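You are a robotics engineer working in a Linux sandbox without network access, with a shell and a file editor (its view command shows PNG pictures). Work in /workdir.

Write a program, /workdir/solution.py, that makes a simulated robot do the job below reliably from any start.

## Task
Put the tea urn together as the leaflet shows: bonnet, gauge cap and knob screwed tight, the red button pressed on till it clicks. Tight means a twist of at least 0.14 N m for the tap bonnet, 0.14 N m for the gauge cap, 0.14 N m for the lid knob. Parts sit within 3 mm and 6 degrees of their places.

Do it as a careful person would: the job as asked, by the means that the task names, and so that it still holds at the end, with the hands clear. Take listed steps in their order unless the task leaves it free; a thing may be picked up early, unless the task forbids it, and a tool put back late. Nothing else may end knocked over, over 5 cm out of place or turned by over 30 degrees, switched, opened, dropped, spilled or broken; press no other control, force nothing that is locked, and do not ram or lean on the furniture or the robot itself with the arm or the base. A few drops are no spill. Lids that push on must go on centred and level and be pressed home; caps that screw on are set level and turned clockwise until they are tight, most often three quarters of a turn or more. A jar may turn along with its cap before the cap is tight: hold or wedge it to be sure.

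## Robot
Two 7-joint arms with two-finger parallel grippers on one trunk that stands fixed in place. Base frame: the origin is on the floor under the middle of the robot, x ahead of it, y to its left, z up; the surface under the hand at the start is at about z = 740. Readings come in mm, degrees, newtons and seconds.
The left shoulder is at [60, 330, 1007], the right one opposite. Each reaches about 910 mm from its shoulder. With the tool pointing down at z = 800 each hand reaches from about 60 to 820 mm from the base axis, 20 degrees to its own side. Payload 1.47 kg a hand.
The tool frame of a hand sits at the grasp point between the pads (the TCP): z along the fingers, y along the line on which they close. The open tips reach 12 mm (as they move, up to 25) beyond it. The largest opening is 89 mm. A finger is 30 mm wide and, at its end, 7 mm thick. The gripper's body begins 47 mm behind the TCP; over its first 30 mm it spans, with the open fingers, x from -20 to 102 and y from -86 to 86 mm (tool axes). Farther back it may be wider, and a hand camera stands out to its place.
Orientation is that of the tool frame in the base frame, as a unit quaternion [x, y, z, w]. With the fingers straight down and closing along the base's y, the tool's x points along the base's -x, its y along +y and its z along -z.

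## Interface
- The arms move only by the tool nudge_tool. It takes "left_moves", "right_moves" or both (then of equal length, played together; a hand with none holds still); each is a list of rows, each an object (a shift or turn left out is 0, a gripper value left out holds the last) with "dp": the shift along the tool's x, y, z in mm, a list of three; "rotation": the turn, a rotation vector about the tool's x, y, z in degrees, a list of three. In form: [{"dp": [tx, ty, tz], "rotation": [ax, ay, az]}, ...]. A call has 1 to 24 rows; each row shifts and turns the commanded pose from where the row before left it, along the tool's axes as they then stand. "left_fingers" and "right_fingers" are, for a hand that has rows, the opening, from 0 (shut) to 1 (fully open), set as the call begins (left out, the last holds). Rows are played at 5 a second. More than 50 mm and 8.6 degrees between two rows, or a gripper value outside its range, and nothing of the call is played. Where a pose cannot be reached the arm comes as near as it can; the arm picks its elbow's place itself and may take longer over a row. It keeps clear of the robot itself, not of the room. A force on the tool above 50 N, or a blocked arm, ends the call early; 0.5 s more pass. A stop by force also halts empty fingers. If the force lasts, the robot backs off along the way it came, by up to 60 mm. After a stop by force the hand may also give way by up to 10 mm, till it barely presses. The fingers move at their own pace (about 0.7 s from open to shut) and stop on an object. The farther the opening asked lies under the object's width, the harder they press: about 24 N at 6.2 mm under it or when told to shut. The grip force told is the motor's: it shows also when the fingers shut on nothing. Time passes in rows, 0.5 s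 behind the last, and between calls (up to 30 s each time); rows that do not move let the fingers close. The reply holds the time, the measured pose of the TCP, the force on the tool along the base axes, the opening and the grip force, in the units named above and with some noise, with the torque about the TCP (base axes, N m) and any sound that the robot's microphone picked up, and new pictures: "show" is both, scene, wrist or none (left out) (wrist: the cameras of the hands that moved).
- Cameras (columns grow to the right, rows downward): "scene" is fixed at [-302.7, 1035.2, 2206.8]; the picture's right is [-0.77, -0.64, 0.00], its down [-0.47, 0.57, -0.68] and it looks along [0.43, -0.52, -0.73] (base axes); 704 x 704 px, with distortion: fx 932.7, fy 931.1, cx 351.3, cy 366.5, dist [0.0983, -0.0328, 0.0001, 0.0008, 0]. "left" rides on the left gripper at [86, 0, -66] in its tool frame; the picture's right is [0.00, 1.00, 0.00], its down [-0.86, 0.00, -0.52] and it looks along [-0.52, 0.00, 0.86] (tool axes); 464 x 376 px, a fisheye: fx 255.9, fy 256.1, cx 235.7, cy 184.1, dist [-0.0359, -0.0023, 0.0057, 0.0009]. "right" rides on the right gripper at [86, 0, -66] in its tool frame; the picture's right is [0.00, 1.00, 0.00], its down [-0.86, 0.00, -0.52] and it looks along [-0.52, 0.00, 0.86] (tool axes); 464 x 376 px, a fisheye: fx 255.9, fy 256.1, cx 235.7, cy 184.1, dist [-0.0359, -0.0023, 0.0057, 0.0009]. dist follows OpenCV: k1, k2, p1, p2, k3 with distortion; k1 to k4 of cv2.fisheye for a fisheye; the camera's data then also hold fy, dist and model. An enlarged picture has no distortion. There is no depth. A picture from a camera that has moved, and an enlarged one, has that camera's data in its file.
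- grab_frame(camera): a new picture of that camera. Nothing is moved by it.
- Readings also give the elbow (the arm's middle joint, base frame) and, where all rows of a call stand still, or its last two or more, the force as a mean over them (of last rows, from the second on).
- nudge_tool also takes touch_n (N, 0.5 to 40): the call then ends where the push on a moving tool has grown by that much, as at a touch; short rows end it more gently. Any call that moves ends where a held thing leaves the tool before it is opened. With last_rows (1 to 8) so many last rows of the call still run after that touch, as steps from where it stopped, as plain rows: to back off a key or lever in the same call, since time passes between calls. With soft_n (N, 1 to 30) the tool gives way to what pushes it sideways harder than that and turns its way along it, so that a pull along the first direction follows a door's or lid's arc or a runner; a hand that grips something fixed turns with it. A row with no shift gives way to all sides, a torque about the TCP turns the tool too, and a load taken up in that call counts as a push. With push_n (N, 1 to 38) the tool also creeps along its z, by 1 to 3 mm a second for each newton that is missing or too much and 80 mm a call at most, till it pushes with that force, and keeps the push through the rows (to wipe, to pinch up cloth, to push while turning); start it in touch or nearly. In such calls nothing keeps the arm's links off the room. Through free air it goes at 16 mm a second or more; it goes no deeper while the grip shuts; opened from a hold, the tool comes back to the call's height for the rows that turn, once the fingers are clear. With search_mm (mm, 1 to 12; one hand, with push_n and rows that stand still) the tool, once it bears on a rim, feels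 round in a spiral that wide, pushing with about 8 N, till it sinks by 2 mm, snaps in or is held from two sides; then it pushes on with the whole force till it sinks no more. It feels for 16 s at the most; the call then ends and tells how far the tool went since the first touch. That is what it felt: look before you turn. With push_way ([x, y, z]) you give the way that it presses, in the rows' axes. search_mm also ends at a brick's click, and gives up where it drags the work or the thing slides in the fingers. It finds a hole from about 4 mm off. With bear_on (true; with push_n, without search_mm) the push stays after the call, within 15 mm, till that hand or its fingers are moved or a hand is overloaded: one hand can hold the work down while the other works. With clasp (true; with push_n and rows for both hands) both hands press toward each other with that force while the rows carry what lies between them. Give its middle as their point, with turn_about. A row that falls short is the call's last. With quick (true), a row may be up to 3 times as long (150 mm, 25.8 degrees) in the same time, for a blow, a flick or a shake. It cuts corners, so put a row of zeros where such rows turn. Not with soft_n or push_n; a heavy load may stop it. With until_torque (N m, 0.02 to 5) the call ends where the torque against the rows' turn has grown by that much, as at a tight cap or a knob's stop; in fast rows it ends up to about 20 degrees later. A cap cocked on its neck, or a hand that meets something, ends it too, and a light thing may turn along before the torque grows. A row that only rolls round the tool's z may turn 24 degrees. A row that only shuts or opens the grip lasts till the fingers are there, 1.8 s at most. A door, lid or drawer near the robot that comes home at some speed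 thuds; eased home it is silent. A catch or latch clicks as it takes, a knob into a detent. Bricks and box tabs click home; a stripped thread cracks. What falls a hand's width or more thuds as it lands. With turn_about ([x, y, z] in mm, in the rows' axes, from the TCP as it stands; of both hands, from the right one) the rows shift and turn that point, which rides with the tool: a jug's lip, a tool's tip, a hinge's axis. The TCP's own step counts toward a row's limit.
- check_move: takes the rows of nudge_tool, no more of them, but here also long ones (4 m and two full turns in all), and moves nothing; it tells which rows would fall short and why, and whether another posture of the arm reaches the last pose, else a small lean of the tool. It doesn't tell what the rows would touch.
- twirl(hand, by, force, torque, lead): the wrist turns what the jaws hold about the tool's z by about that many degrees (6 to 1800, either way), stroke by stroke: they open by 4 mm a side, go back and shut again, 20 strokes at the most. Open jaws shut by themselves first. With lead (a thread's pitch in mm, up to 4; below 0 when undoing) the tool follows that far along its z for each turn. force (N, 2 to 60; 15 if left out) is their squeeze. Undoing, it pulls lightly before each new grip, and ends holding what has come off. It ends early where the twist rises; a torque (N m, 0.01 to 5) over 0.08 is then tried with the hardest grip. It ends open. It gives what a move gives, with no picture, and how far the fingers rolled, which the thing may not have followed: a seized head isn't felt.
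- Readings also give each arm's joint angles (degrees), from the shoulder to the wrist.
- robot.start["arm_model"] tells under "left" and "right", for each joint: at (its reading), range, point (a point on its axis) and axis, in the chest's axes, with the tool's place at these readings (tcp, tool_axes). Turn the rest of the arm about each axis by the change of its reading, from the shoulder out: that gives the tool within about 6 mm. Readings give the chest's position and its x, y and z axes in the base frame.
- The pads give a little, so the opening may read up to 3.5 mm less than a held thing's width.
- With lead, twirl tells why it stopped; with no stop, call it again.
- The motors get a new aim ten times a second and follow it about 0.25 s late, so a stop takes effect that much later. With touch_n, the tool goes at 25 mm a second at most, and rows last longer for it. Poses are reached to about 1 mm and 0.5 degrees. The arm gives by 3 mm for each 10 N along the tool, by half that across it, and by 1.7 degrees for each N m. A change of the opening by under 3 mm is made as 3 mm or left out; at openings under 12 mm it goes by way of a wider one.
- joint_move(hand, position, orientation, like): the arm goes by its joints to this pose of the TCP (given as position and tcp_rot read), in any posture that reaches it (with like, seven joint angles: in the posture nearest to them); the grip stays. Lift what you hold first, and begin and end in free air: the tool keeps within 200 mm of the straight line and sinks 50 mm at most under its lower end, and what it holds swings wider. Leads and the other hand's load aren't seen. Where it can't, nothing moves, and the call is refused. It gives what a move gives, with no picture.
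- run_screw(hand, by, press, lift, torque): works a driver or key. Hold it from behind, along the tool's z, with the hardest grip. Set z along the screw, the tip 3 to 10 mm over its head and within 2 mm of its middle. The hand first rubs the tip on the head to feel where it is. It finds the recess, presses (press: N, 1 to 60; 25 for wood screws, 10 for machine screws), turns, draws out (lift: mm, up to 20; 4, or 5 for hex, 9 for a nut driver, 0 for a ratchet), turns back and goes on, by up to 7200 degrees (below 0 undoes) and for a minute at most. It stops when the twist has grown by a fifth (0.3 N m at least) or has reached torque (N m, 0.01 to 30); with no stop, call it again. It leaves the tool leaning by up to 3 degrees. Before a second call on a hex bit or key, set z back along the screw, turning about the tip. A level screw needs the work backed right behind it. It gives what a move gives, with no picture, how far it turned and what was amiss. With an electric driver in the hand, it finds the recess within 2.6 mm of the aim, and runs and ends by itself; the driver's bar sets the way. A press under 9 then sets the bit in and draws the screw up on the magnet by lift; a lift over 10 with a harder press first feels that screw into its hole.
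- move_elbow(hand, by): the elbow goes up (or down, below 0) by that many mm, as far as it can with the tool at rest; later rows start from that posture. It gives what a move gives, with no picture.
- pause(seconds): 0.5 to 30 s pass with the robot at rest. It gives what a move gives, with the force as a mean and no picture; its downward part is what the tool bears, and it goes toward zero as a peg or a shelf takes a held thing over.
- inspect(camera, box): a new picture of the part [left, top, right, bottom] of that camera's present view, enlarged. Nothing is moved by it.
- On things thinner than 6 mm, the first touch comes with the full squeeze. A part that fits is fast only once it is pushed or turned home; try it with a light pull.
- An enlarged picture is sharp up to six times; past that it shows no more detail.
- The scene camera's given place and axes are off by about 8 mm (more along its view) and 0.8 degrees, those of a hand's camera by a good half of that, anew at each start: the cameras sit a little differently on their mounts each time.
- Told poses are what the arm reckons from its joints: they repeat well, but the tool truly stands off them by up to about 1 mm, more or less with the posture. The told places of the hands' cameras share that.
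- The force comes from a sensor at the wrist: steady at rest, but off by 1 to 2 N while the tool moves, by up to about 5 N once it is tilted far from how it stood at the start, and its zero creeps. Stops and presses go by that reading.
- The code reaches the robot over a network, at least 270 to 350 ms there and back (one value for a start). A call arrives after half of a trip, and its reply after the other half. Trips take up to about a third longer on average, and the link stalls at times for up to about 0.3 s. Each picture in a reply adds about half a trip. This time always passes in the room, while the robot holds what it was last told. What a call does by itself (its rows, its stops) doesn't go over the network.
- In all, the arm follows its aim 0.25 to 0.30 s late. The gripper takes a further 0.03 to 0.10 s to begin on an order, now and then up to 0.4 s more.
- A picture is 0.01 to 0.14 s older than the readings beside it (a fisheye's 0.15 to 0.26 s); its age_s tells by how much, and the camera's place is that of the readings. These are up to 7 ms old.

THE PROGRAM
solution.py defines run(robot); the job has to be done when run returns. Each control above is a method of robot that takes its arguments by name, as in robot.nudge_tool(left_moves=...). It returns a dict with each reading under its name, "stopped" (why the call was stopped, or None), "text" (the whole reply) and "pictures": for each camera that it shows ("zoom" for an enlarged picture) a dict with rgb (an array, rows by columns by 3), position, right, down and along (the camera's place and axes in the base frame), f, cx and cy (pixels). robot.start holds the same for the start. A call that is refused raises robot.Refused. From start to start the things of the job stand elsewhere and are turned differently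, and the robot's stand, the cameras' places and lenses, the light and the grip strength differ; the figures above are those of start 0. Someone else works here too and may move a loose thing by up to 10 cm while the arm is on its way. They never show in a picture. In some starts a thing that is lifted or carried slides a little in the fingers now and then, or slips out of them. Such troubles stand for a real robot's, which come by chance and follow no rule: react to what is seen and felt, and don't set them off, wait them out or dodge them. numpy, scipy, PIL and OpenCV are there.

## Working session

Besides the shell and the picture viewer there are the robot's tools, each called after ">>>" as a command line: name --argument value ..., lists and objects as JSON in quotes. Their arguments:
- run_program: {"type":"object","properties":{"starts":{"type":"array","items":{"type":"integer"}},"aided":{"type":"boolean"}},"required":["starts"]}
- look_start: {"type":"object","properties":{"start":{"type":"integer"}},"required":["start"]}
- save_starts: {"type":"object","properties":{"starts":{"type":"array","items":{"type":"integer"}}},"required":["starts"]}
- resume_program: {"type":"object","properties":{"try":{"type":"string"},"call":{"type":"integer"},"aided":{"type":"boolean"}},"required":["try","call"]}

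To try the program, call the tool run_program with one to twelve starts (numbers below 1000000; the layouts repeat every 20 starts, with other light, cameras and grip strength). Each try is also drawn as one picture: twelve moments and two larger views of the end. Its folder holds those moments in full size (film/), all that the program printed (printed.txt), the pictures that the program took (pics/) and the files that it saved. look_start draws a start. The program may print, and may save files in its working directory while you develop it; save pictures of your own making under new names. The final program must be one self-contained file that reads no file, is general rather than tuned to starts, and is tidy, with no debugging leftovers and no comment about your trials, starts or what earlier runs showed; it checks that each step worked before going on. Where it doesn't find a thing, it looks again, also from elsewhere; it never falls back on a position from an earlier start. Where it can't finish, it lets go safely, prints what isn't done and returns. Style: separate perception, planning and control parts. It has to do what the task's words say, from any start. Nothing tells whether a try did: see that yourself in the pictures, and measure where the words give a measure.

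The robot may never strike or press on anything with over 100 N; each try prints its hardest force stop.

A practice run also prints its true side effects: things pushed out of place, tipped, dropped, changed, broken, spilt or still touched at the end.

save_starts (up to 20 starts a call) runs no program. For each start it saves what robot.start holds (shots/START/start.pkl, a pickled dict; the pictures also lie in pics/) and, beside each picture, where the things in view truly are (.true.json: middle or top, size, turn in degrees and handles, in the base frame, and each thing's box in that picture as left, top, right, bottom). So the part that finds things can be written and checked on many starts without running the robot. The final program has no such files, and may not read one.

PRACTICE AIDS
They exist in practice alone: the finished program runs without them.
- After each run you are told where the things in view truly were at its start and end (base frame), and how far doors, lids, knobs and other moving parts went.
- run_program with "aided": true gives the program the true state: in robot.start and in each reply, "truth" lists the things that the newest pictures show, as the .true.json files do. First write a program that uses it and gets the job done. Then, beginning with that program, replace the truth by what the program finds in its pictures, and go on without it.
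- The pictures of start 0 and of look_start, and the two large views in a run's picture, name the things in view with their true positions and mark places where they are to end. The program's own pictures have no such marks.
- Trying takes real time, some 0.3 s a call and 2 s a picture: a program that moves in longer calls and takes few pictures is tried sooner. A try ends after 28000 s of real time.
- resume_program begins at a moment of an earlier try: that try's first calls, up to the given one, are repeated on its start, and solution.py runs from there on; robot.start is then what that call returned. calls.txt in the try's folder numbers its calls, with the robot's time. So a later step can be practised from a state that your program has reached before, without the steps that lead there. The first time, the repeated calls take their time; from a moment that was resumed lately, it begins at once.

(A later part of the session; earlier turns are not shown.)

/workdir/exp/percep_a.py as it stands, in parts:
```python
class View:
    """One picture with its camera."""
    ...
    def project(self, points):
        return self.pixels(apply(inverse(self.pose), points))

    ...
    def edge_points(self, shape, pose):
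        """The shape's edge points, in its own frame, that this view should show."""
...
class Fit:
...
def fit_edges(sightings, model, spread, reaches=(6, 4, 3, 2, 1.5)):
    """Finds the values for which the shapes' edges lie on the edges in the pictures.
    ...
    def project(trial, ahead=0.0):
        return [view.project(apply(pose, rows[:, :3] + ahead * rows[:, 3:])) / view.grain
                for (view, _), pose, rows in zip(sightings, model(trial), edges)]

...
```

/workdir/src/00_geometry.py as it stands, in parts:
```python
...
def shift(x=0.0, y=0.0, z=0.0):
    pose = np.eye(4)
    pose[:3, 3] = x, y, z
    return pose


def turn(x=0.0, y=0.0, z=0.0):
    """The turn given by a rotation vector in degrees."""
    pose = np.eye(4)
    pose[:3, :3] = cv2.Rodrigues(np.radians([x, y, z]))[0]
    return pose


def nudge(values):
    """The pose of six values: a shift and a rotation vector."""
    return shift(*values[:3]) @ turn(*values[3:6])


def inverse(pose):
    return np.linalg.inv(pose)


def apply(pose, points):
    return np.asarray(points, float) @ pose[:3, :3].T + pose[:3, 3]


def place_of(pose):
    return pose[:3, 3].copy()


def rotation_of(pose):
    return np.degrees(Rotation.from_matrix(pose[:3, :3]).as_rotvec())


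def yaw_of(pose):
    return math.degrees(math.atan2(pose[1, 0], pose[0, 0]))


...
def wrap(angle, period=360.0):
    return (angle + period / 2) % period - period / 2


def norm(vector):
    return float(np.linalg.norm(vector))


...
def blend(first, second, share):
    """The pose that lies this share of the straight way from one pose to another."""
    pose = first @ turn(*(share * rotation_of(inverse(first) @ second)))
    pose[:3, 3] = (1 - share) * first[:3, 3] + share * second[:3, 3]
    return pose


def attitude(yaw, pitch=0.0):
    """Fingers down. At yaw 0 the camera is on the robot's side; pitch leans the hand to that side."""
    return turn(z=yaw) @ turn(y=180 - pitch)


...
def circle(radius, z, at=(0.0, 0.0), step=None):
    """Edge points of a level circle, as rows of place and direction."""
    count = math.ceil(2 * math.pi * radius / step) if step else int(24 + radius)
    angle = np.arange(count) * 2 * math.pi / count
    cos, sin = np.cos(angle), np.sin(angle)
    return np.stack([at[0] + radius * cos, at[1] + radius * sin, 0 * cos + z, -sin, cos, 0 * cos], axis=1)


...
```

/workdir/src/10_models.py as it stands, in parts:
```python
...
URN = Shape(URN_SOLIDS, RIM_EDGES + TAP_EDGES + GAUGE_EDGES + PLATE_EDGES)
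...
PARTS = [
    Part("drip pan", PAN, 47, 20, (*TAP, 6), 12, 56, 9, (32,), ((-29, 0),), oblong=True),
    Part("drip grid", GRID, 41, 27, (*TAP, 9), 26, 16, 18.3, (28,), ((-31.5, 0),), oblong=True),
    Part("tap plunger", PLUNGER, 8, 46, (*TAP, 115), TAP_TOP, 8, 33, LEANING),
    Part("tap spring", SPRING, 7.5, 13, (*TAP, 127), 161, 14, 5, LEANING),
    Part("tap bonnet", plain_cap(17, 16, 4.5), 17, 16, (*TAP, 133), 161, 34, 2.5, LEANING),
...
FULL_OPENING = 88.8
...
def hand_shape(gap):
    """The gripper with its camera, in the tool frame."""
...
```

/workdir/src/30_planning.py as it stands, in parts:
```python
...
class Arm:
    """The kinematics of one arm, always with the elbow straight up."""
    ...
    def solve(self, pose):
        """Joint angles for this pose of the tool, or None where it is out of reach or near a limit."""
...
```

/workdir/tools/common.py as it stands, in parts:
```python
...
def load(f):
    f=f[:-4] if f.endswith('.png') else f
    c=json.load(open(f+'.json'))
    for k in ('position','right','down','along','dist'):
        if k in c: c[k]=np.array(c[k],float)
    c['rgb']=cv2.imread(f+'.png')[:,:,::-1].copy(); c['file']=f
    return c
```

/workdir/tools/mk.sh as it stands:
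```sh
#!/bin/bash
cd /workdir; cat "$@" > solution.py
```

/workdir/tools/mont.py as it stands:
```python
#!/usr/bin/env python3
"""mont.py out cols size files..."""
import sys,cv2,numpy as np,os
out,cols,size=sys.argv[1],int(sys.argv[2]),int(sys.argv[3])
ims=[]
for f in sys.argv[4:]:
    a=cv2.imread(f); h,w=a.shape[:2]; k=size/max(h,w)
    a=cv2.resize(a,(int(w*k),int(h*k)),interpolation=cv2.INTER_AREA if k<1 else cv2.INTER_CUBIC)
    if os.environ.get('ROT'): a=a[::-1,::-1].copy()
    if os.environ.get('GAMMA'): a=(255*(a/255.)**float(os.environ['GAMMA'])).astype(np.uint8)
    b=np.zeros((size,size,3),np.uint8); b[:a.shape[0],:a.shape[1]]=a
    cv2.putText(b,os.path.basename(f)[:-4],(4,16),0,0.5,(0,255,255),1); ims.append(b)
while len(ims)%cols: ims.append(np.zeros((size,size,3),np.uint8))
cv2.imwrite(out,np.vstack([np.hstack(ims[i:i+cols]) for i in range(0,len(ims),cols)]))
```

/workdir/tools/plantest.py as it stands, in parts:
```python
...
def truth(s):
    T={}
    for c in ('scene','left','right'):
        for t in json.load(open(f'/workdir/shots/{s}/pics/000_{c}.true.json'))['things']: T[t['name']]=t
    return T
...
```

View /workdir/view/a.png

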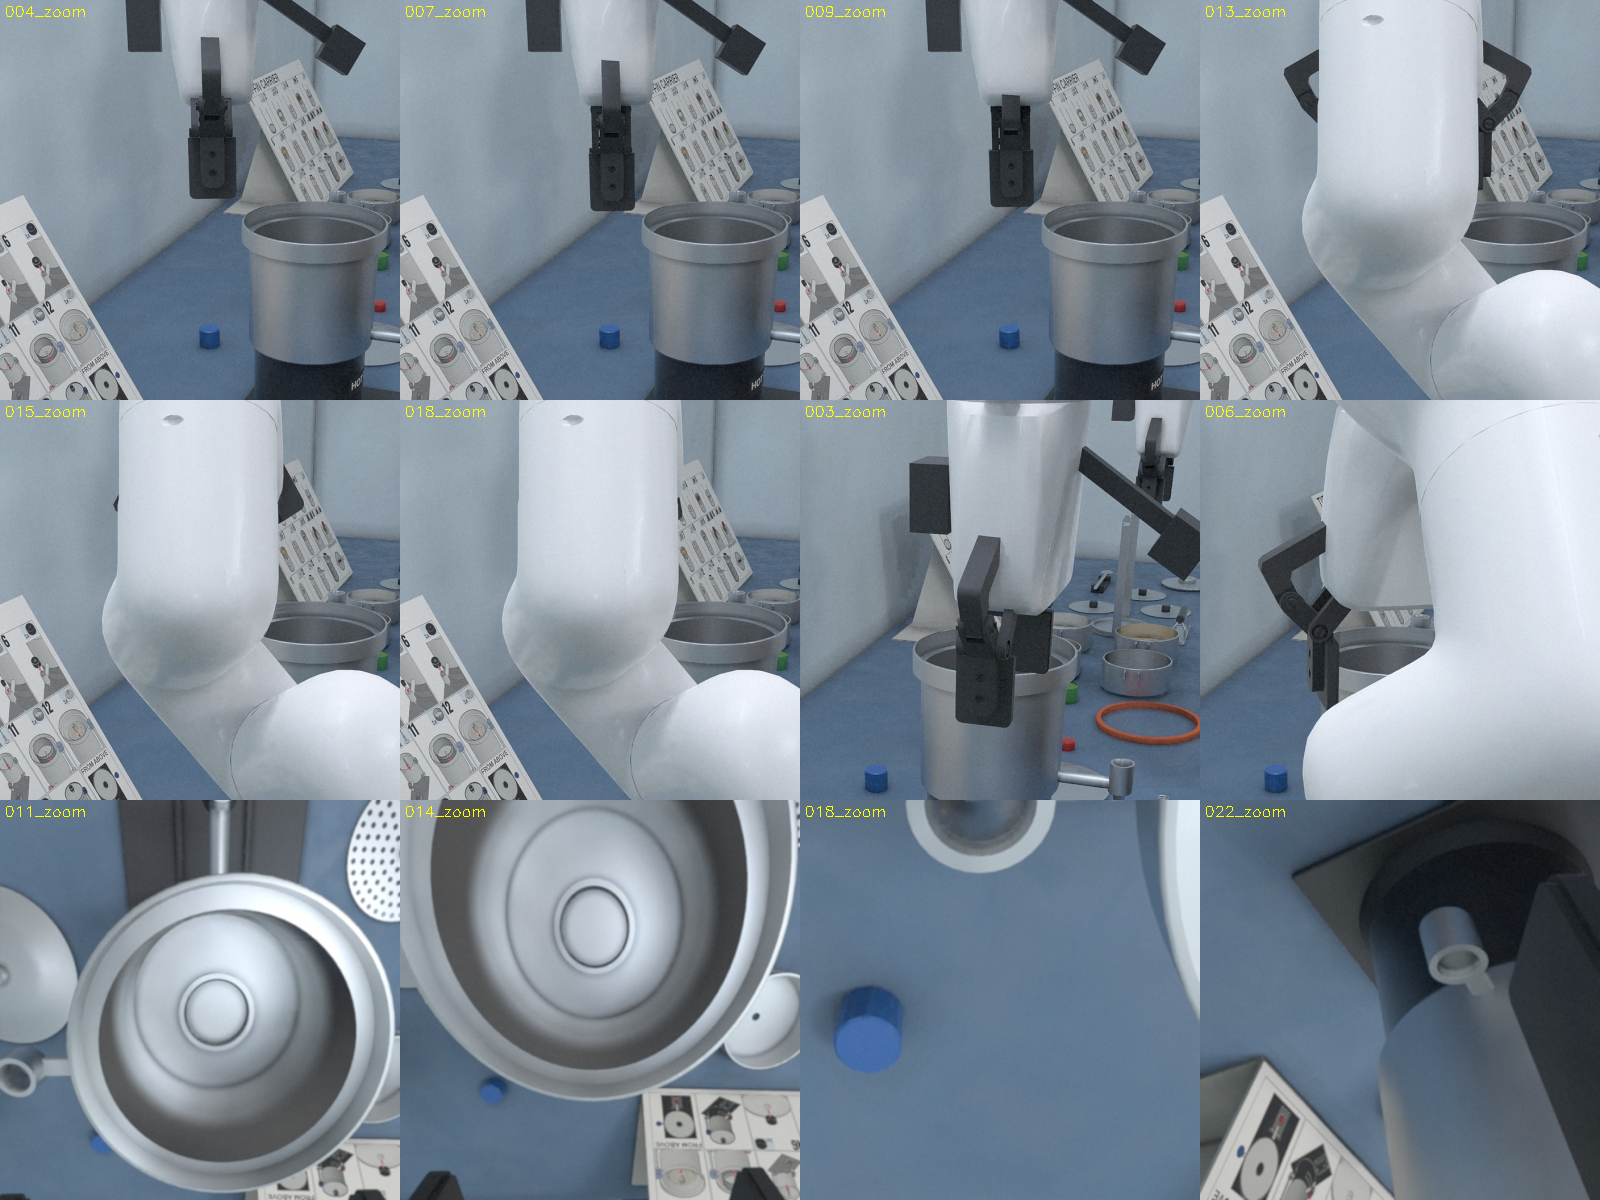

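```bash
cd /workdir; GAMMA=0.9 tools/mont.py view/a.png 3 560 runs/004_start12/pics/00[1-6]_zoom.png
```

```text
(no output)
```

View /workdir/view/a.png

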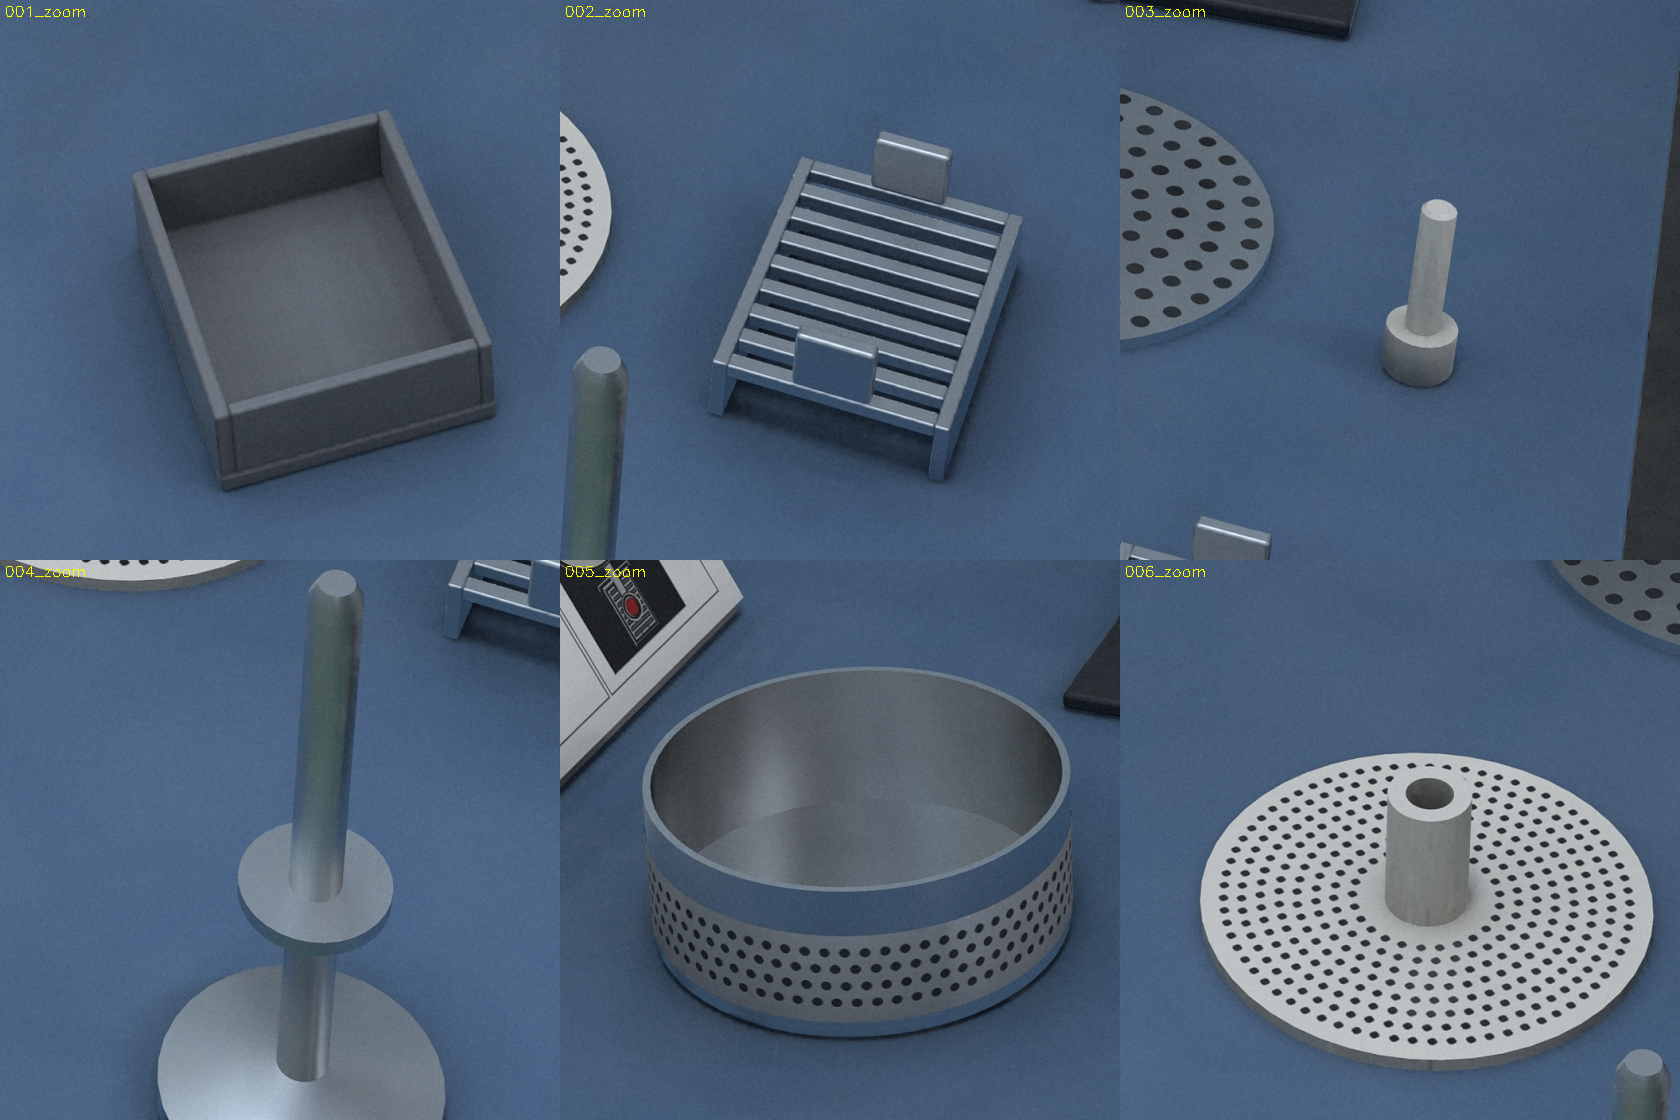

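```bash
cd /workdir; GAMMA=0.9 tools/mont.py view/a.png 3 520 runs/003_start0/pics/00[1-6]_zoom.png
```

```text
(no output)
```

View /workdir/view/a.png

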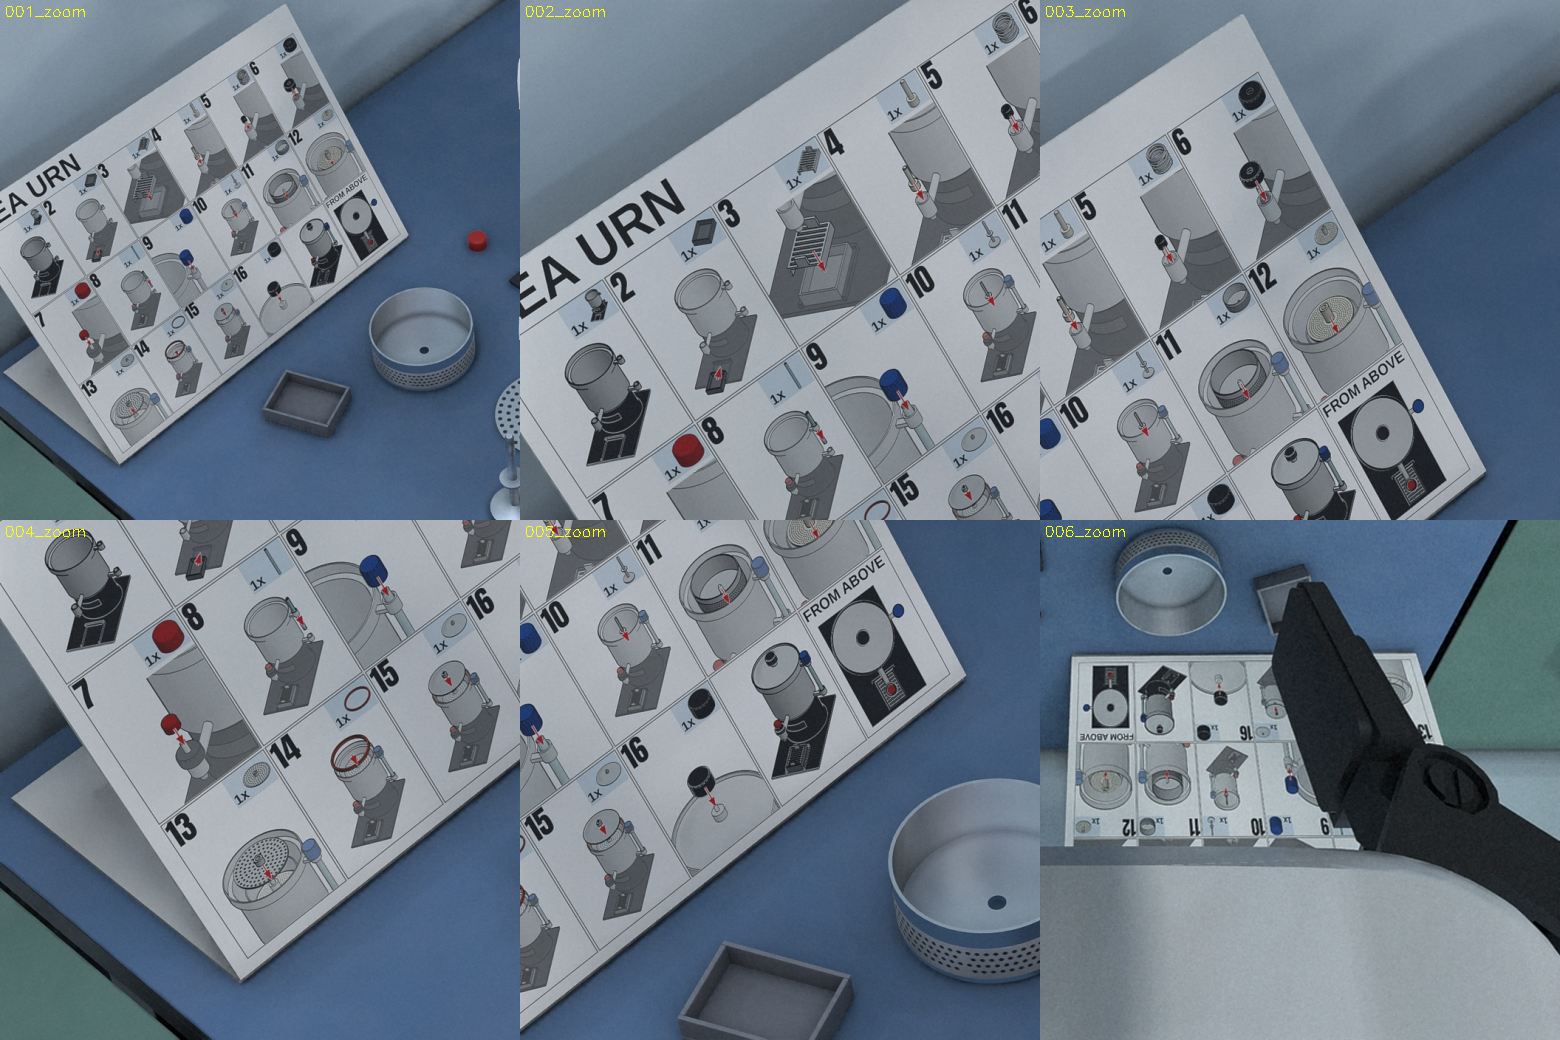

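```bash
cd /workdir; python3 - <<'E'
import json,glob,numpy as np,pickle
for s in range(20):
    T={}
    for c in ('scene','left','right'):
        for t in json.load(open(f'shots/{s}/pics/000_{c}.true.json'))['things']: T[t['name']]=t
    u=np.array(T['tea urn']['centre'][:2])+[50,18] if 'tea urn' in T else None
    l=T.get('tea urn leaflet'); h=T.get('tube holder')
    print(s,u,l and (np.array(l['centre'][:2])-u,l['size'],l['yaw']),h and (h['centre'],h['yaw']), len(T))
st=pickle.load(open('shots/0/start.pkl','rb')); print(st.keys()); print(st['arm_model']['left']); print({k:v for k,v in st['pictures']['left'].items() if k!='rgb'})
E
head -30 runs/008_start12/calls.txt | cut -c1-200; cat runs/008_start12/pics/056_zoom.json; tail -15 runs/008_start12/printed.txt
```

```text
0 [560.  50.] None None 16
1 [610. -50.] None None 16
2 [560.  50.] None None 16
3 [ 560. -100.] None None 16
4 [460.   0.] None None 16
5 [460.  50.] None None 16
6 [510. -50.] None None 16
7 [460. -50.] None None 16
8 [460. 100.] None None 16
9 [460.   0.] None None 16
10 [460. 100.] None None 16
11 [510. -50.] None None 16
12 [460. -50.] None None 16
13 [560. -50.] None None 16
14 [560.   0.] None None 16
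15 [560.  50.] None None 16
16 [460.   0.] None None 16
17 [460.   0.] None None 16
18 [460. 100.] None None 16
19 [460.   0.] None ([543.0, -387.0, 757.0], -119.0) 16
dict_keys(['stopped', 'text', 'clock', 'left_position', 'left_tcp_rot', 'left_contact_force', 'left_moment', 'left_finger_gap', 'left_finger_force', 'left_joint angles', 'left_elbow', 'right_position', 'right_tcp_rot', 'right_contact_force', 'right_moment', 'right_finger_gap', 'right_finger_force', 'right_joint angles', 'right_elbow', 'chest position', 'chest axes', 'pictures', 'arm_model'])
{'at': [83.7, -36.7, -48.68, 121.94, -26.7, 84.82, -135.94], 'range': [[-175.0, 175.0], [-116.0, 118.0], [-175.0, 175.0], [-3.0, 181.0], [-175.0, 175.0], [-95.0, 178.0], [-175.0, 175.0]], 'point': [[60.0, 330.0, 0.0], [60.0, 330.0, 0.0], [40.8, 504.0, 234.9], [83.0, 480.7, 255.6], [357.4, 265.0, 293.9], [357.4, 265.0, 293.9], [412.2, 212.1, 197.0]], 'axis': [[0.0, 0.0, -1.0], [0.994, 0.1097, 0.0], [0.0655, -0.594, -0.8018], [0.5902, 0.671, -0.4488], [-0.7174, 0.6909, 0.0894], [0.6936, 0.7204, -0.0013], [0.0003, 0.0016, 1.0]], 'slides': [False, False, False, False, False, False, False], 'tcp': [412.1, 211.9, 47.2], 'tool_axes': [[-1.0, -0.0026, 0.0003], [-0.0026, 1.0, -0.0016], [-0.0003, -0.0016, -1.0]]}
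{'position': array([ 326.1,  211.1, 1120.5]), 'right': array([-0.003 ,  1.    , -0.0011]), 'down': array([0.8553, 0.0032, 0.5182]), 'along': array([ 5.182e-01,  6.000e-04, -8.553e-01]), 'f': 255.9, 'cx': 235.7, 'cy': 184.1, 'fy': 256.1, 'dist': array([-0.0359, -0.0023,  0.0057,  0.0009]), 'model': 'fisheye', 'age_s': 0.205}
1 1.1 s nudge_tool
2 2.4 s nudge_tool
3 5.1 s joint_move
4 11.8 s joint_move
5 19.9 s joint_move
6 20.2 s grab_frame
7 28.2 s joint_move
8 28.6 s grab_frame
9 30.3 s joint_move
10 30.7 s grab_frame
11 33.0 s joint_move
12 33.3 s grab_frame
13 35.6 s joint_move
14 35.9 s grab_frame
15 37.3 s joint_move
16 37.7 s grab_frame
17 40.7 s joint_move
18 41.1 s grab_frame
19 44.2 s joint_move
20 44.5 s grab_frame
21 48.6 s joint_move
22 51.1 s joint_move
23 58.2 s joint_move
24 58.6 s grab_frame
25 66.5 s joint_move
26 66.8 s grab_frame
27 69.4 s joint_move
28 69.7 s grab_frame
29 72.7 s joint_move
30 73.0 s grab_frame
{"position": [431.4, 334.2, 908.2], "right": [-0.6106, 0.792, 0.002], "down": [0.6786, 0.5219, 0.5168], "along": [0.4083, 0.3168, -0.8561], "f": 589.6, "cx": 232.1, "cy": 263.7, "age_s": 0.15}Traceback (most recent call last):
  File "<frozen runpy>", line 203, in _run_module_as_main
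  File "<frozen runpy>", line 88, in _run_code
  File "solution.py", line 127, in run
    if not jmove(H,[q[0],q[1],1080],RR,quiet=True): continue
           ~~~~~^^^^^^^^^^^^^^^^^^^^^^^^^^^^^^^^^^
  File "solution.py", line 96, in jmove
    try: r=H.robot.joint_move(hand=H.side,position=[float(a) for a in p],orientation=Rot.from_matrix(R).as_quat().tolist(),like=q.tolist())
                                                                                                                                ^^^^^^^^
AttributeError: 'NoneType' object has no attribute 'tolist'
```

```bash
cd /workdir; cat > src/20_perception.py <<'E'


# ======================================================================================
# Perception: fitting the models' edges to pictures
# ======================================================================================

E
cat exp/percep_a.py >> src/20_perception.py
cat >> src/20_perception.py <<'E'


def refine(views, shape, pose, spread, reaches=(12, 8, 6, 4, 3, 2, 1.5)):
    """Fits a shape's pose. The spread tells how far it may shift along and turn about its own axes."""
    free = np.flatnonzero(spread)

    def moved(values):
        return pose @ nudge(np.eye(6)[free].T @ values)

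    fit = fit_edges([(view, shape) for view in views], lambda values: [moved(values)] * len(views),
                    np.array(spread)[free], reaches)
    return moved(fit.values), fit.support


def calibrate(views, urn):
    """How a camera sits on its mount, and where the urn stands, from views of the urn from all sides."""
    def model(values):
        for view in views:
            view.pose = view.told @ nudge(values[:6])
        return [urn @ nudge([*values[6:8], 0, 0, 0, values[8]])] * len(views)

    fit = fit_edges([(view, URN) for view in views], model, (6, 6, 6, 0.6, 0.6, 0.6, 5, 5, 2),
                    (20, 16, 12, 8, 6, 4, 3, 2, 1.5, 1.5))
    return nudge(fit.values[:6]), model(fit.values)[0], fit.support
E
cat > src/40_control.py <<'E'


# ======================================================================================
# Control: one hand with its camera
# ======================================================================================

class Trouble(Exception):
    """A step did not work out; the text says what was seen or felt."""


class Hand:
    """Moves one arm and keeps its latest readings."""

    def __init__(self, robot, side):
        self.robot, self.side, self.arm = robot, side, Arm(robot.start, side)
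        self.read(robot.start)
        self.lens = View(robot.start["pictures"][side])
        self.camera = inverse(self.pose) @ self.lens.told
        self.mount = np.eye(4)

    def read(self, reply):
        def reading(name):
            return np.array(reply[f"{self.side}_{name}"], float)

        self.pose = shift(*reading("position"))
        self.pose[:3, :3] = Rotation.from_quat(reading("tcp_rot")).as_matrix()
        self.force, self.moment, self.joints = reading("contact_force"), reading("moment"), reading("joint angles")
        self.gap, self.squeeze = float(reading("finger_gap")), float(reading("finger_force"))
        self.stopped, self.text = reply["stopped"], reply["text"]

    def call(self, control, **arguments):
        try:
            return getattr(self.robot, control)(**arguments)
        except self.robot.Refused as refusal:
            raise Trouble(f"the robot refused {control}: {refusal}") from refusal

    def play(self, poses, opening=None, **options):
        """Goes through the poses, a row each. Tells whether something stopped it."""
        steps = [inverse(before) @ after for before, after in zip([self.pose, *poses], poses)]
        rows = [{"dp": place_of(step).tolist(), "rotation": rotation_of(step).tolist()} for step in steps]
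        if opening is not None:
            options[f"{self.side}_fingers"] = float(np.clip(opening / FULL_OPENING, 0, 1))
        for first in range(0, len(rows), 24):
            self.read(self.call("nudge_tool", **{f"{self.side}_moves": rows[first:first + 24]}, **options))
            if self.stopped:
                return True
        return False

    def line(self, target, step):
        count = math.ceil(max(norm((target - self.pose)[:3, 3]) / step,
                              norm(rotation_of(inverse(self.pose) @ target)) / 8, 1))
        return [blend(self.pose, target, (i + 1) / count) for i in range(count)]

    def move(self, target, step=40.0, opening=None):
        """Goes straight through free air."""
        if self.play(self.line(target, step), opening):
            raise Trouble(f"the {self.side} hand was stopped: {self.stopped}")

    def settle(self, target, step=20.0):
        """Goes straight to a pose and takes out what is left of the error."""
        for _ in range(3):
            self.move(target, step)
            if norm((target - self.pose)[:3, 3]) < 0.25 and norm(rotation_of(inverse(self.pose) @ target)) < 0.15:
                return

    def feel(self, target, force=3.0, step=1.0):
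        """Creeps towards a pose. Tells whether it touched something on the way."""
        return self.play(self.line(target, step), touch_n=force)

    def swing(self, target, joints):
        self.read(self.call("joint_move", hand=self.side, position=place_of(target).tolist(), like=joints.tolist(),
                            orientation=Rotation.from_matrix(target[:3, :3]).as_quat().tolist()))
        if self.stopped:
            raise Trouble(f"the {self.side} arm was stopped: {self.stopped}")

    def set_fingers(self, opening):
        self.play([self.pose], opening)

    def rest(self, seconds=0.5):
        self.read(self.call("pause", seconds=seconds))

    def frame(self):
        return self.view(self.call("grab_frame", camera=self.side)["pictures"][self.side])

    def close_up(self, points, margin=8):
        """An enlarged picture around these points."""
        pixels = self.lens.pixels(apply(inverse(self.pose @ self.camera @ self.mount), points))
        size = np.array(self.lens.rgb.shape[1::-1])
        low, high = np.clip(pixels.min(axis=0), 0, size), np.clip(pixels.max(axis=0), 0, size)
        half = np.clip((high - low).max() / 2 + margin, 39, size.min() / 2 - 1)
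        middle = np.clip((low + high) / 2, half, size - half)
        box = [float(value) for value in (*(middle - half), *(middle + half))]
        return self.view(self.call("inspect", camera=self.side, box=box)["pictures"]["zoom"])

    def view(self, picture):
        return View(picture, self.mount, [(hand_shape(self.gap), self.pose)])
E
cat > exp/dev.py <<'E'


# ---------------- development wrapper (never part of the final file) ----------------
import pickle, base64, time, os, traceback
np.set_printoptions(precision=2, suppress=True, linewidth=170)
LOG = open('log.txt', 'w')
def log(*a): print(*a, file=LOG, flush=True)
class Tracer:
    def __init__(s, robot, start=None, n=0):
        s.robot, s.Refused, s.n, s.truth = robot, robot.Refused, n, {}
        s.start = dict(robot.start)
        if start:
            for k in ('arm_model', 'pictures'): s.start[k] = start[k]
            s.first = start
        else: s.first = robot.start
        s.note(robot.start)
    def note(s, r):
        t = r.get('truth') or []
        for x in (t['things'] if isinstance(t, dict) else t): s.truth[x['name']] = x
    def __getattr__(s, name):
        def f(**k):
            s.n += 1
            try: r = getattr(s.robot, name)(**k)
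            except s.robot.Refused as e:
                log('#%d' % s.n, name, 'REFUSED', e); raise
            s.note(r)
            side = k.get('hand') or k.get('camera') or ('left' if 'left_moves' in k else 'right' if 'right_moves' in k else getattr(s, 'side', 'left'))
            s.side = side if side != 'scene' else s.side
            if name in ('inspect', 'grab_frame', 'check_move'): log('#%d' % s.n, name, side, r['text'][:300] if name == 'check_move' else '')
            else:
                g = lambda q: np.array(r[side + '_' + q])
                o = {a: (np.round(b, 2).tolist() if not isinstance(b, (str, bool)) else b) for a, b in k.items() if not a.endswith('_moves') and a not in ('position', 'orientation', 'like', 'hand')}
                snd = [x for x in r['text'].replace('\n', ' ').split('. ') if any(w in x.lower() for w in ('sound', 'click', 'thud', 'crack', 'microphone', 'felt', 'short'))]
                R = Rotation.from_quat(g('tcp_rot')).as_matrix()
                log('#%d %.0fs' % (s.n, r['clock']), name[:5], side[0], len(k.get(side + '_moves', [])), o or '', 'p', g('position'), 'yaw %.1f' % wrap(yaw_of(R) + 180), 'f', g('contact_force'), 'm', g('moment'), 'gap', g('finger_gap'), g('finger_force'), ('STOP ' + str(r['stopped'])) if r['stopped'] else '', snd or '', [(a, r[a]) for a in r if 'sound' in a] or '')
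                if r['stopped'] or 'push_n' in k: log('    TEXT', r['text'].replace('\n', ' | ')[:260])
            return r
        return f
TR = [None]
def draw(view, shape, pose, tag):
    k = 1.5; im = cv2.resize(np.sqrt(view.rgb[:, :, ::-1] * 255.).astype(np.uint8), None, fx=k, fy=k)
    for u in view.project(apply(pose, view.edge_points(shape, pose)[:, :3])): cv2.circle(im, tuple((((u + .5) * k - .5) * 16).astype(int)), 14, (0, 0, 255), -1, 16, 4)
    cv2.imwrite('fit_%03d_%s.jpg' % (TR[0].n, tag), im)
_refine = refine; _count = [0]
def refine(views, shape, pose, spread, *a, **k):
    out, sup = _refine(views, shape, pose, spread, *a, **k); d = inverse(pose) @ out; _count[0] += 1
    log('   fit', _count[0], 'at', place_of(out), 'd', place_of(d), rotation_of(d), 'sup %.2f' % sup)
    if len(views) <= 2:
        draw(views[0], shape, out, str(_count[0]))
        pickle.dump(([dict(v.__dict__, image=None, rgb=None, blockers=[p for _, p in v.blockers]) for v in views], pose, out, spread), open('fit_%03d_%d.pkl' % (TR[0].n, _count[0]), 'wb'))
    return out, sup
def snapshot(job, tag):
    named = lambda d: {p.name: v for p, v in d.items()}
    first = {'arm_model': TR[0].first['arm_model'], 'pictures': {k: dict(v, rgb=np.zeros((376, 464, 3), np.uint8)) for k, v in TR[0].first['pictures'].items() if k != 'scene'}}
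    st = dict(n=TR[0].n, start=first, urn=job.room.urn, loose=named(job.room.loose), fitted=named(job.room.fitted), truth=TR[0].truth,
              hands={k: (h.mount, h.camera) for k, h in job.hands.items()}, extra=getattr(job, 'extra', None), free=getattr(job.room, 'free', None))
    import zlib; open('state_%03d_%s.b64' % (TR[0].n, tag.replace(' ', '_')), 'wb').write(base64.b64encode(zlib.compress(pickle.dumps(st))))
    log('=== state', TR[0].n, tag, 'cpu %.0f' % time.process_time())
def restore(robot):
    import zlib; st = pickle.loads(zlib.decompress(base64.b64decode(STATE)))
    TR[0] = Tracer(robot, st['start'], st['n']); TR[0].truth = {**st['truth'], **TR[0].truth}
    job = Job(TR[0]); by = {p.name: p for p in PARTS}
    job.room.urn = st['urn']; job.room.loose = {by[k]: v for k, v in st['loose'].items()}; job.room.fitted = {by[k]: v for k, v in st['fitted'].items()}
    job.room.free = st.get('free')
    for k, h in job.hands.items(): h.mount, h.camera = st['hands'][k]
    return job
def true_pose(part):
    t = TR[0].truth[part.name]; return shift(*t['centre'][:2], 740 + part.stands) @ turn(z=t['yaw'] + 90)
def peek(job, point, half=60, tag=''):
    c = TR[0].first['pictures'].get('scene') or SCENE
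    X = np.array([(np.array(point) - c['position']) @ np.array(c[k]) for k in ('right', 'down', 'along')]); u = X[:2] / X[2]; u = u * (1 + c['dist'][0] * (u @ u)) * c['f'] + [c['cx'], c['cy']]
    h = half * c['f'] / X[2]; u = np.clip(u, h, 704 - h)
    TR[0].inspect(camera='scene', box=[float(a) for a in (*(u - h), *(u + h))])
E
cat > exp/t1.py <<'E'
def run(robot):
    TR[0] = R = Tracer(robot); hands = {k: Hand(R, k) for k in ('left', 'right')}
    def jm(h, p): h.swing(p, h.arm.solve(p))
    for h in hands.values(): h.move(shift(z=1130 - h.pose[2, 3]) @ h.pose)
    for h in hands.values(): jm(h, shift(330, 430 * h.arm.sign, 1130) @ attitude(60 * h.arm.sign))
    h = hands['left']; T = shift(420, 330, 1000) @ attitude(30, 10); jm(h, T)
    for d in ([.3,0,0],[.3,0,0],[0,.5,0],[0,-.2,0],[0,0,-20],[-1,0,0],[0,0,0],[0,0,60],[0,0,0],[0,0,-150],[0,0,0],[0,0,0]):
        T = shift(*d) @ T; h.move(T); e = inverse(T) @ h.pose; print(d, (h.pose - T)[:3, 3], rotation_of(e))
    print(h.text)
    for g in (30, 10, 0, 20, 24, 88): h.set_fingers(g); print(g, h.gap, h.squeeze)
    T = shift(330, -80, 1100) @ attitude(10, 0); jm(h, T); h.set_fingers(0)
    h.move(shift(250, -80, 1100) @ attitude(10, 0)); h.move(shift(240, -80, 785) @ attitude(10, 0)); h.settle(shift(240, -80, 775) @ attitude(10, 0))
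    for st, f in ((1, 3), (.5, 2), (2, 3), (4, 3)):
        print(st, f, h.feel(shift(240, -80, 755) @ attitude(10, 0), f, st), place_of(h.pose), h.force); h.rest(); print(place_of(h.pose), h.force)
        h.move(shift(240, -80, 775) @ attitude(10, 0)); print(place_of(h.pose), h.force)
    print(h.text)
    h.feel(shift(240, -80, 755) @ attitude(10, 0), 2, 1)
    h.play([h.pose] * 10, push_n=10.); print(h.text); h.rest(); print(place_of(h.pose), h.force)
    h.move(shift(240, -80, 800) @ attitude(10, 0))
E
tools/mk.sh src/00_geometry.py src/10_models.py src/20_perception.py src/30_planning.py src/40_control.py exp/dev.py exp/t1.py; python3 - <<'E'
import json
for c in ('scene','left','right'):
    for t in json.load(open(f'/workdir/shots/12/pics/000_{c}.true.json'))['things']: print(t['name'],t['centre'],end='; ')
E
```

```text
drip pan [499.0, 388.0, 750.0]; drip grid [272.0, 305.0, 753.0]; tap plunger [241.0, 170.0, 763.0]; tap spring [288.0, -269.0, 746.0]; gauge tube [585.0, -374.0, 822.0]; pump stem [299.0, 455.0, 801.0]; leaf basket [557.0, 153.0, 762.0]; white filter disc [378.0, 298.0, 756.0]; water spreader [337.0, 137.0, 748.0]; sealing ring [341.0, -548.0, 745.0]; urn lid [437.0, -280.0, 759.0]; tap bonnet [245.0, -218.0, 748.0]; red tap button [440.0, -416.0, 747.0]; gauge cap [652.0, -200.0, 754.0]; lid knob [611.0, -498.0, 751.0]; tea urn [410.0, -68.0, 868.0]; drip pan [499.0, 388.0, 750.0]; drip grid [272.0, 305.0, 753.0]; tap plunger [241.0, 170.0, 763.0]; tap spring [288.0, -269.0, 746.0]; gauge tube [585.0, -374.0, 822.0]; pump stem [299.0, 455.0, 801.0]; leaf basket [557.0, 153.0, 762.0]; white filter disc [378.0, 298.0, 756.0]; water spreader [337.0, 137.0, 748.0]; sealing ring [341.0, -548.0, 745.0]; urn lid [437.0, -280.0, 759.0]; tap bonnet [245.0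, -218.0, 748.0]; red tap button [440.0, -416.0, 747.0]; gauge cap [652.0, -200.0, 754.0]; lid knob [611.0, -498.0, 751.0]; tea urn [410.0, -68.0, 868.0]; drip pan [499.0, 388.0, 750.0]; drip grid [272.0, 305.0, 753.0]; tap plunger [241.0, 170.0, 763.0]; tap spring [288.0, -269.0, 746.0]; gauge tube [585.0, -374.0, 822.0]; pump stem [299.0, 455.0, 801.0]; leaf basket [557.0, 153.0, 762.0]; white filter disc [378.0, 298.0, 756.0]; water spreader [337.0, 137.0, 748.0]; sealing ring [341.0, -548.0, 745.0]; urn lid [437.0, -280.0, 759.0]; tap bonnet [245.0, -218.0, 748.0]; red tap button [440.0, -416.0, 747.0]; gauge cap [652.0, -200.0, 754.0]; lid knob [611.0, -498.0, 751.0]; tea urn [410.0, -68.0, 868.0]; 
```

```bash
cd /workdir; sed -i 's/shift(330, -80, 1100)/shift(450, 200, 1100)/; s/h.move(shift(250, -80, 1100) @ attitude(10, 0)); //; s/240, -80/450, 200/g' exp/t1.py; tools/mk.sh src/00_geometry.py src/10_models.py src/20_perception.py src/30_planning.py src/40_control.py exp/dev.py exp/t1.py
```

```text
(no output)
```

>>> run_program --starts '[12]' --aided true

```text
start 12: the program ran to its end; ended at 79 s after 45 calls; force stops 0; side effects: none; picture: runs/009_start12/film.png
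truly, at the start (base frame, mm): drip pan middle [499.0, 388.0, 750.0], turned 40.0 degrees; drip grid middle [272.0, 305.0, 753.0], turned 175.0 degrees; tap plunger middle [241.0, 170.0, 763.0], turned 6.0 degrees; tap spring middle [288.0, -269.0, 746.0], turned -138.0 degrees; gauge tube middle [585.0, -374.0, 822.0], turned -90.0 degrees; pump stem middle [299.0, 455.0, 801.0], turned -70.0 degrees; leaf basket middle [557.0, 153.0, 762.0], turned -109.0 degrees; white filter disc middle [378.0, 298.0, 756.0], turned -85.0 degrees; water spreader middle [337.0, 137.0, 748.0], turned -92.0 degrees; sealing ring middle [341.0, -548.0, 745.0], turned 1.0 degrees; urn lid middle [437.0, -280.0, 759.0], turned -78.0 degrees; tap bonnet middle [245.0, -218.0, 748.0], turned -70.0 degrees; red tap button middle [440.0, -416.0, 747.0], turned -67.0 degrees; gauge cap middle [652.0, -200.0, 754.0], turned 44.0 degrees; lid knob middle [611.0, -498.0, 751.0], turned 164.0 degrees; tea urn middle [410.0, -68.0, 868.0], turned -90.0 degrees
truly, at the end (base frame, mm): drip pan middle [499.0, 388.0, 750.0], turned 40.0 degrees; drip grid middle [272.0, 305.0, 753.0], turned 175.0 degrees; tap plunger middle [241.0, 170.0, 763.0], turned 6.0 degrees; tap spring middle [288.0, -269.0, 746.0], turned -138.0 degrees; gauge tube middle [585.0, -374.0, 822.0], turned -90.0 degrees; pump stem middle [299.0, 455.0, 801.0], turned -70.0 degrees; leaf basket middle [557.0, 153.0, 762.0], turned -109.0 degrees; white filter disc middle [378.0, 298.0, 756.0], turned -85.0 degrees; water spreader middle [337.0, 137.0, 748.0], turned -92.0 degrees; sealing ring middle [341.0, -548.0, 745.0], turned 1.0 degrees; urn lid middle [437.0, -280.0, 759.0], turned -78.0 degrees; tap bonnet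 middle [245.0, -218.0, 748.0], turned -70.0 degrees; red tap button middle [440.0, -416.0, 747.0], turned -67.0 degrees; gauge cap middle [652.0, -200.0, 754.0], turned 44.0 degrees; lid knob middle [611.0, -498.0, 751.0], turned 164.0 degrees; tea urn middle [410.0, -68.0, 868.0], turned -90.0 degrees
_finger_force: 0.0
right_joint angles: [-19.1, -35.2, -0.8, 121.4, -0.5, 93.6, -139.5]
right_elbow: [-59.0, -290.0, 1276.8]
left joints allow a turn about the tool's z of: [70.0, -360.0]
chest position: [-0.1, 0.0, 1007.0]
chest axes: [[1.0, 0.0, 0.0], [0.0, 1.0, 0.0], [0.0, 0.0, 1.0]]
30 29.6 0.0
10 9.6 0.1
0 0.0 23.0
20 20.0 0.0
24 24.0 0.0
88 88.0 0.0
1 3 True [450.8 200.1 764.1] [ 0.1 -0.1  0.9]
[450.7 200.1 764. ] [ 0.5 -0.2  1. ]
[449.  200.1 774.2] [-0.2  0.2  0. ]
0.5 2 True [449.9 199.8 764.1] [0.1 0.2 0.3]
[450.  199.7 764.1] [0.1 0.2 0.3]
[449.7 200.4 775.2] [-0.2  0.2 -0.1]
2 3 True [449.9 200.  764.1] [-0.2  0.2  0.1]
[449.9 200.  764.1] [-0.2  0.2  0.4]
[448.9 200.1 774.3] [-0.2  0.  -0.1]
4 3 True [450.6 200.1 764.3] [-0.1 -0.2  0.6]
[450.5 200.2 764.3] [0.  0.3 0.5]
[450.2 200.2 774.3] [-0.2  0.2  0. ]
clock: 70.2
left_position: [450.2, 200.2, 774.3]
left_tcp_rot: [-0.084, 0.996, 0.002, 0.001]
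left_contact_force: [-0.2, 0.2, 0.0]
left_moment: [-0.03, -0.03, 0.0]
left_finger_gap: 0.0
left_finger_force: 22.4
left_joint angles: [15.1, 10.4, 3.2, 141.3, -1.7, 28.4, -150.6]
left_elbow: [159.8, 299.8, 1285.9]
right_position: [329.8, -429.9, 1130.3]
right_tcp_rot: [0.501, 0.865, 0.0, 0.002]
right_contact_force: [-0.3, -0.4, 0.0]
right_moment: [0.06, -0.05, 0.0]
right_finger_gap: 88.8
right_finger_force: 0.0
right_joint angles: [-19.0, -35.2, -0.8, 121.4, -0.5, 93.6, -139.5]
right_elbow: [-59.0, -290.0, 1276.8]
left joints allow a turn about the tool's z of: [30.0, -360.0]
chest position: [-0.1, 0.0, 1007.0]
chest axes: [[1.0, 0.0, 0.0], [0.0, 1.0, 0.0], [0.0, 0.0, 1.0]]
clock: 76.4
left_position: [449.9, 199.8, 764.0]
left_tcp_rot: [-0.089, 0.996, 0.002, 0.0]
left_contact_force: [-4.0, 1.6, 10.0]
left_mean force: [-4.09, 1.58, 9.98]
left_moment: [0.03, 0.12, 0.01]
left_finger_gap: 0.0
left_finger_force: 22.6
left_joint angles: [15.1, 12.2, 3.2, 141.2, -1.9, 26.8, -149.9]
left_elbow: [168.0, 298.1, 1281.9]
right_position: [329.6, -429.9, 1130.4]
right_tcp_rot: [0.501, 0.865, 0.0, 0.002]
right_contact_force: [-0.1, -0.3, 0.0]
right_mean force: [-0.18, -0.3, -0.11]
right_moment: [0.05, -0.03, 0.0]
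right_finger_gap: 88.8
right_finger_force: 0.1
right_joint angles: [-19.0, -35.2, -0.8, 121.4, -0.5, 93.6, -139.5]
right_elbow: [-59.0, -290.0, 1276.8]
left joints allow a turn about the tool's z of: [30.0, -360.0]
chest position: [-0.3, 0.0, 1007.0]
chest axes: [[1.0, 0.0, 0.0002], [0.0, 1.0, 0.0], [-0.0002, 0.0, 1.0]]
[449.9 199.8 764. ] [-4.1  1.7 10. ]
```

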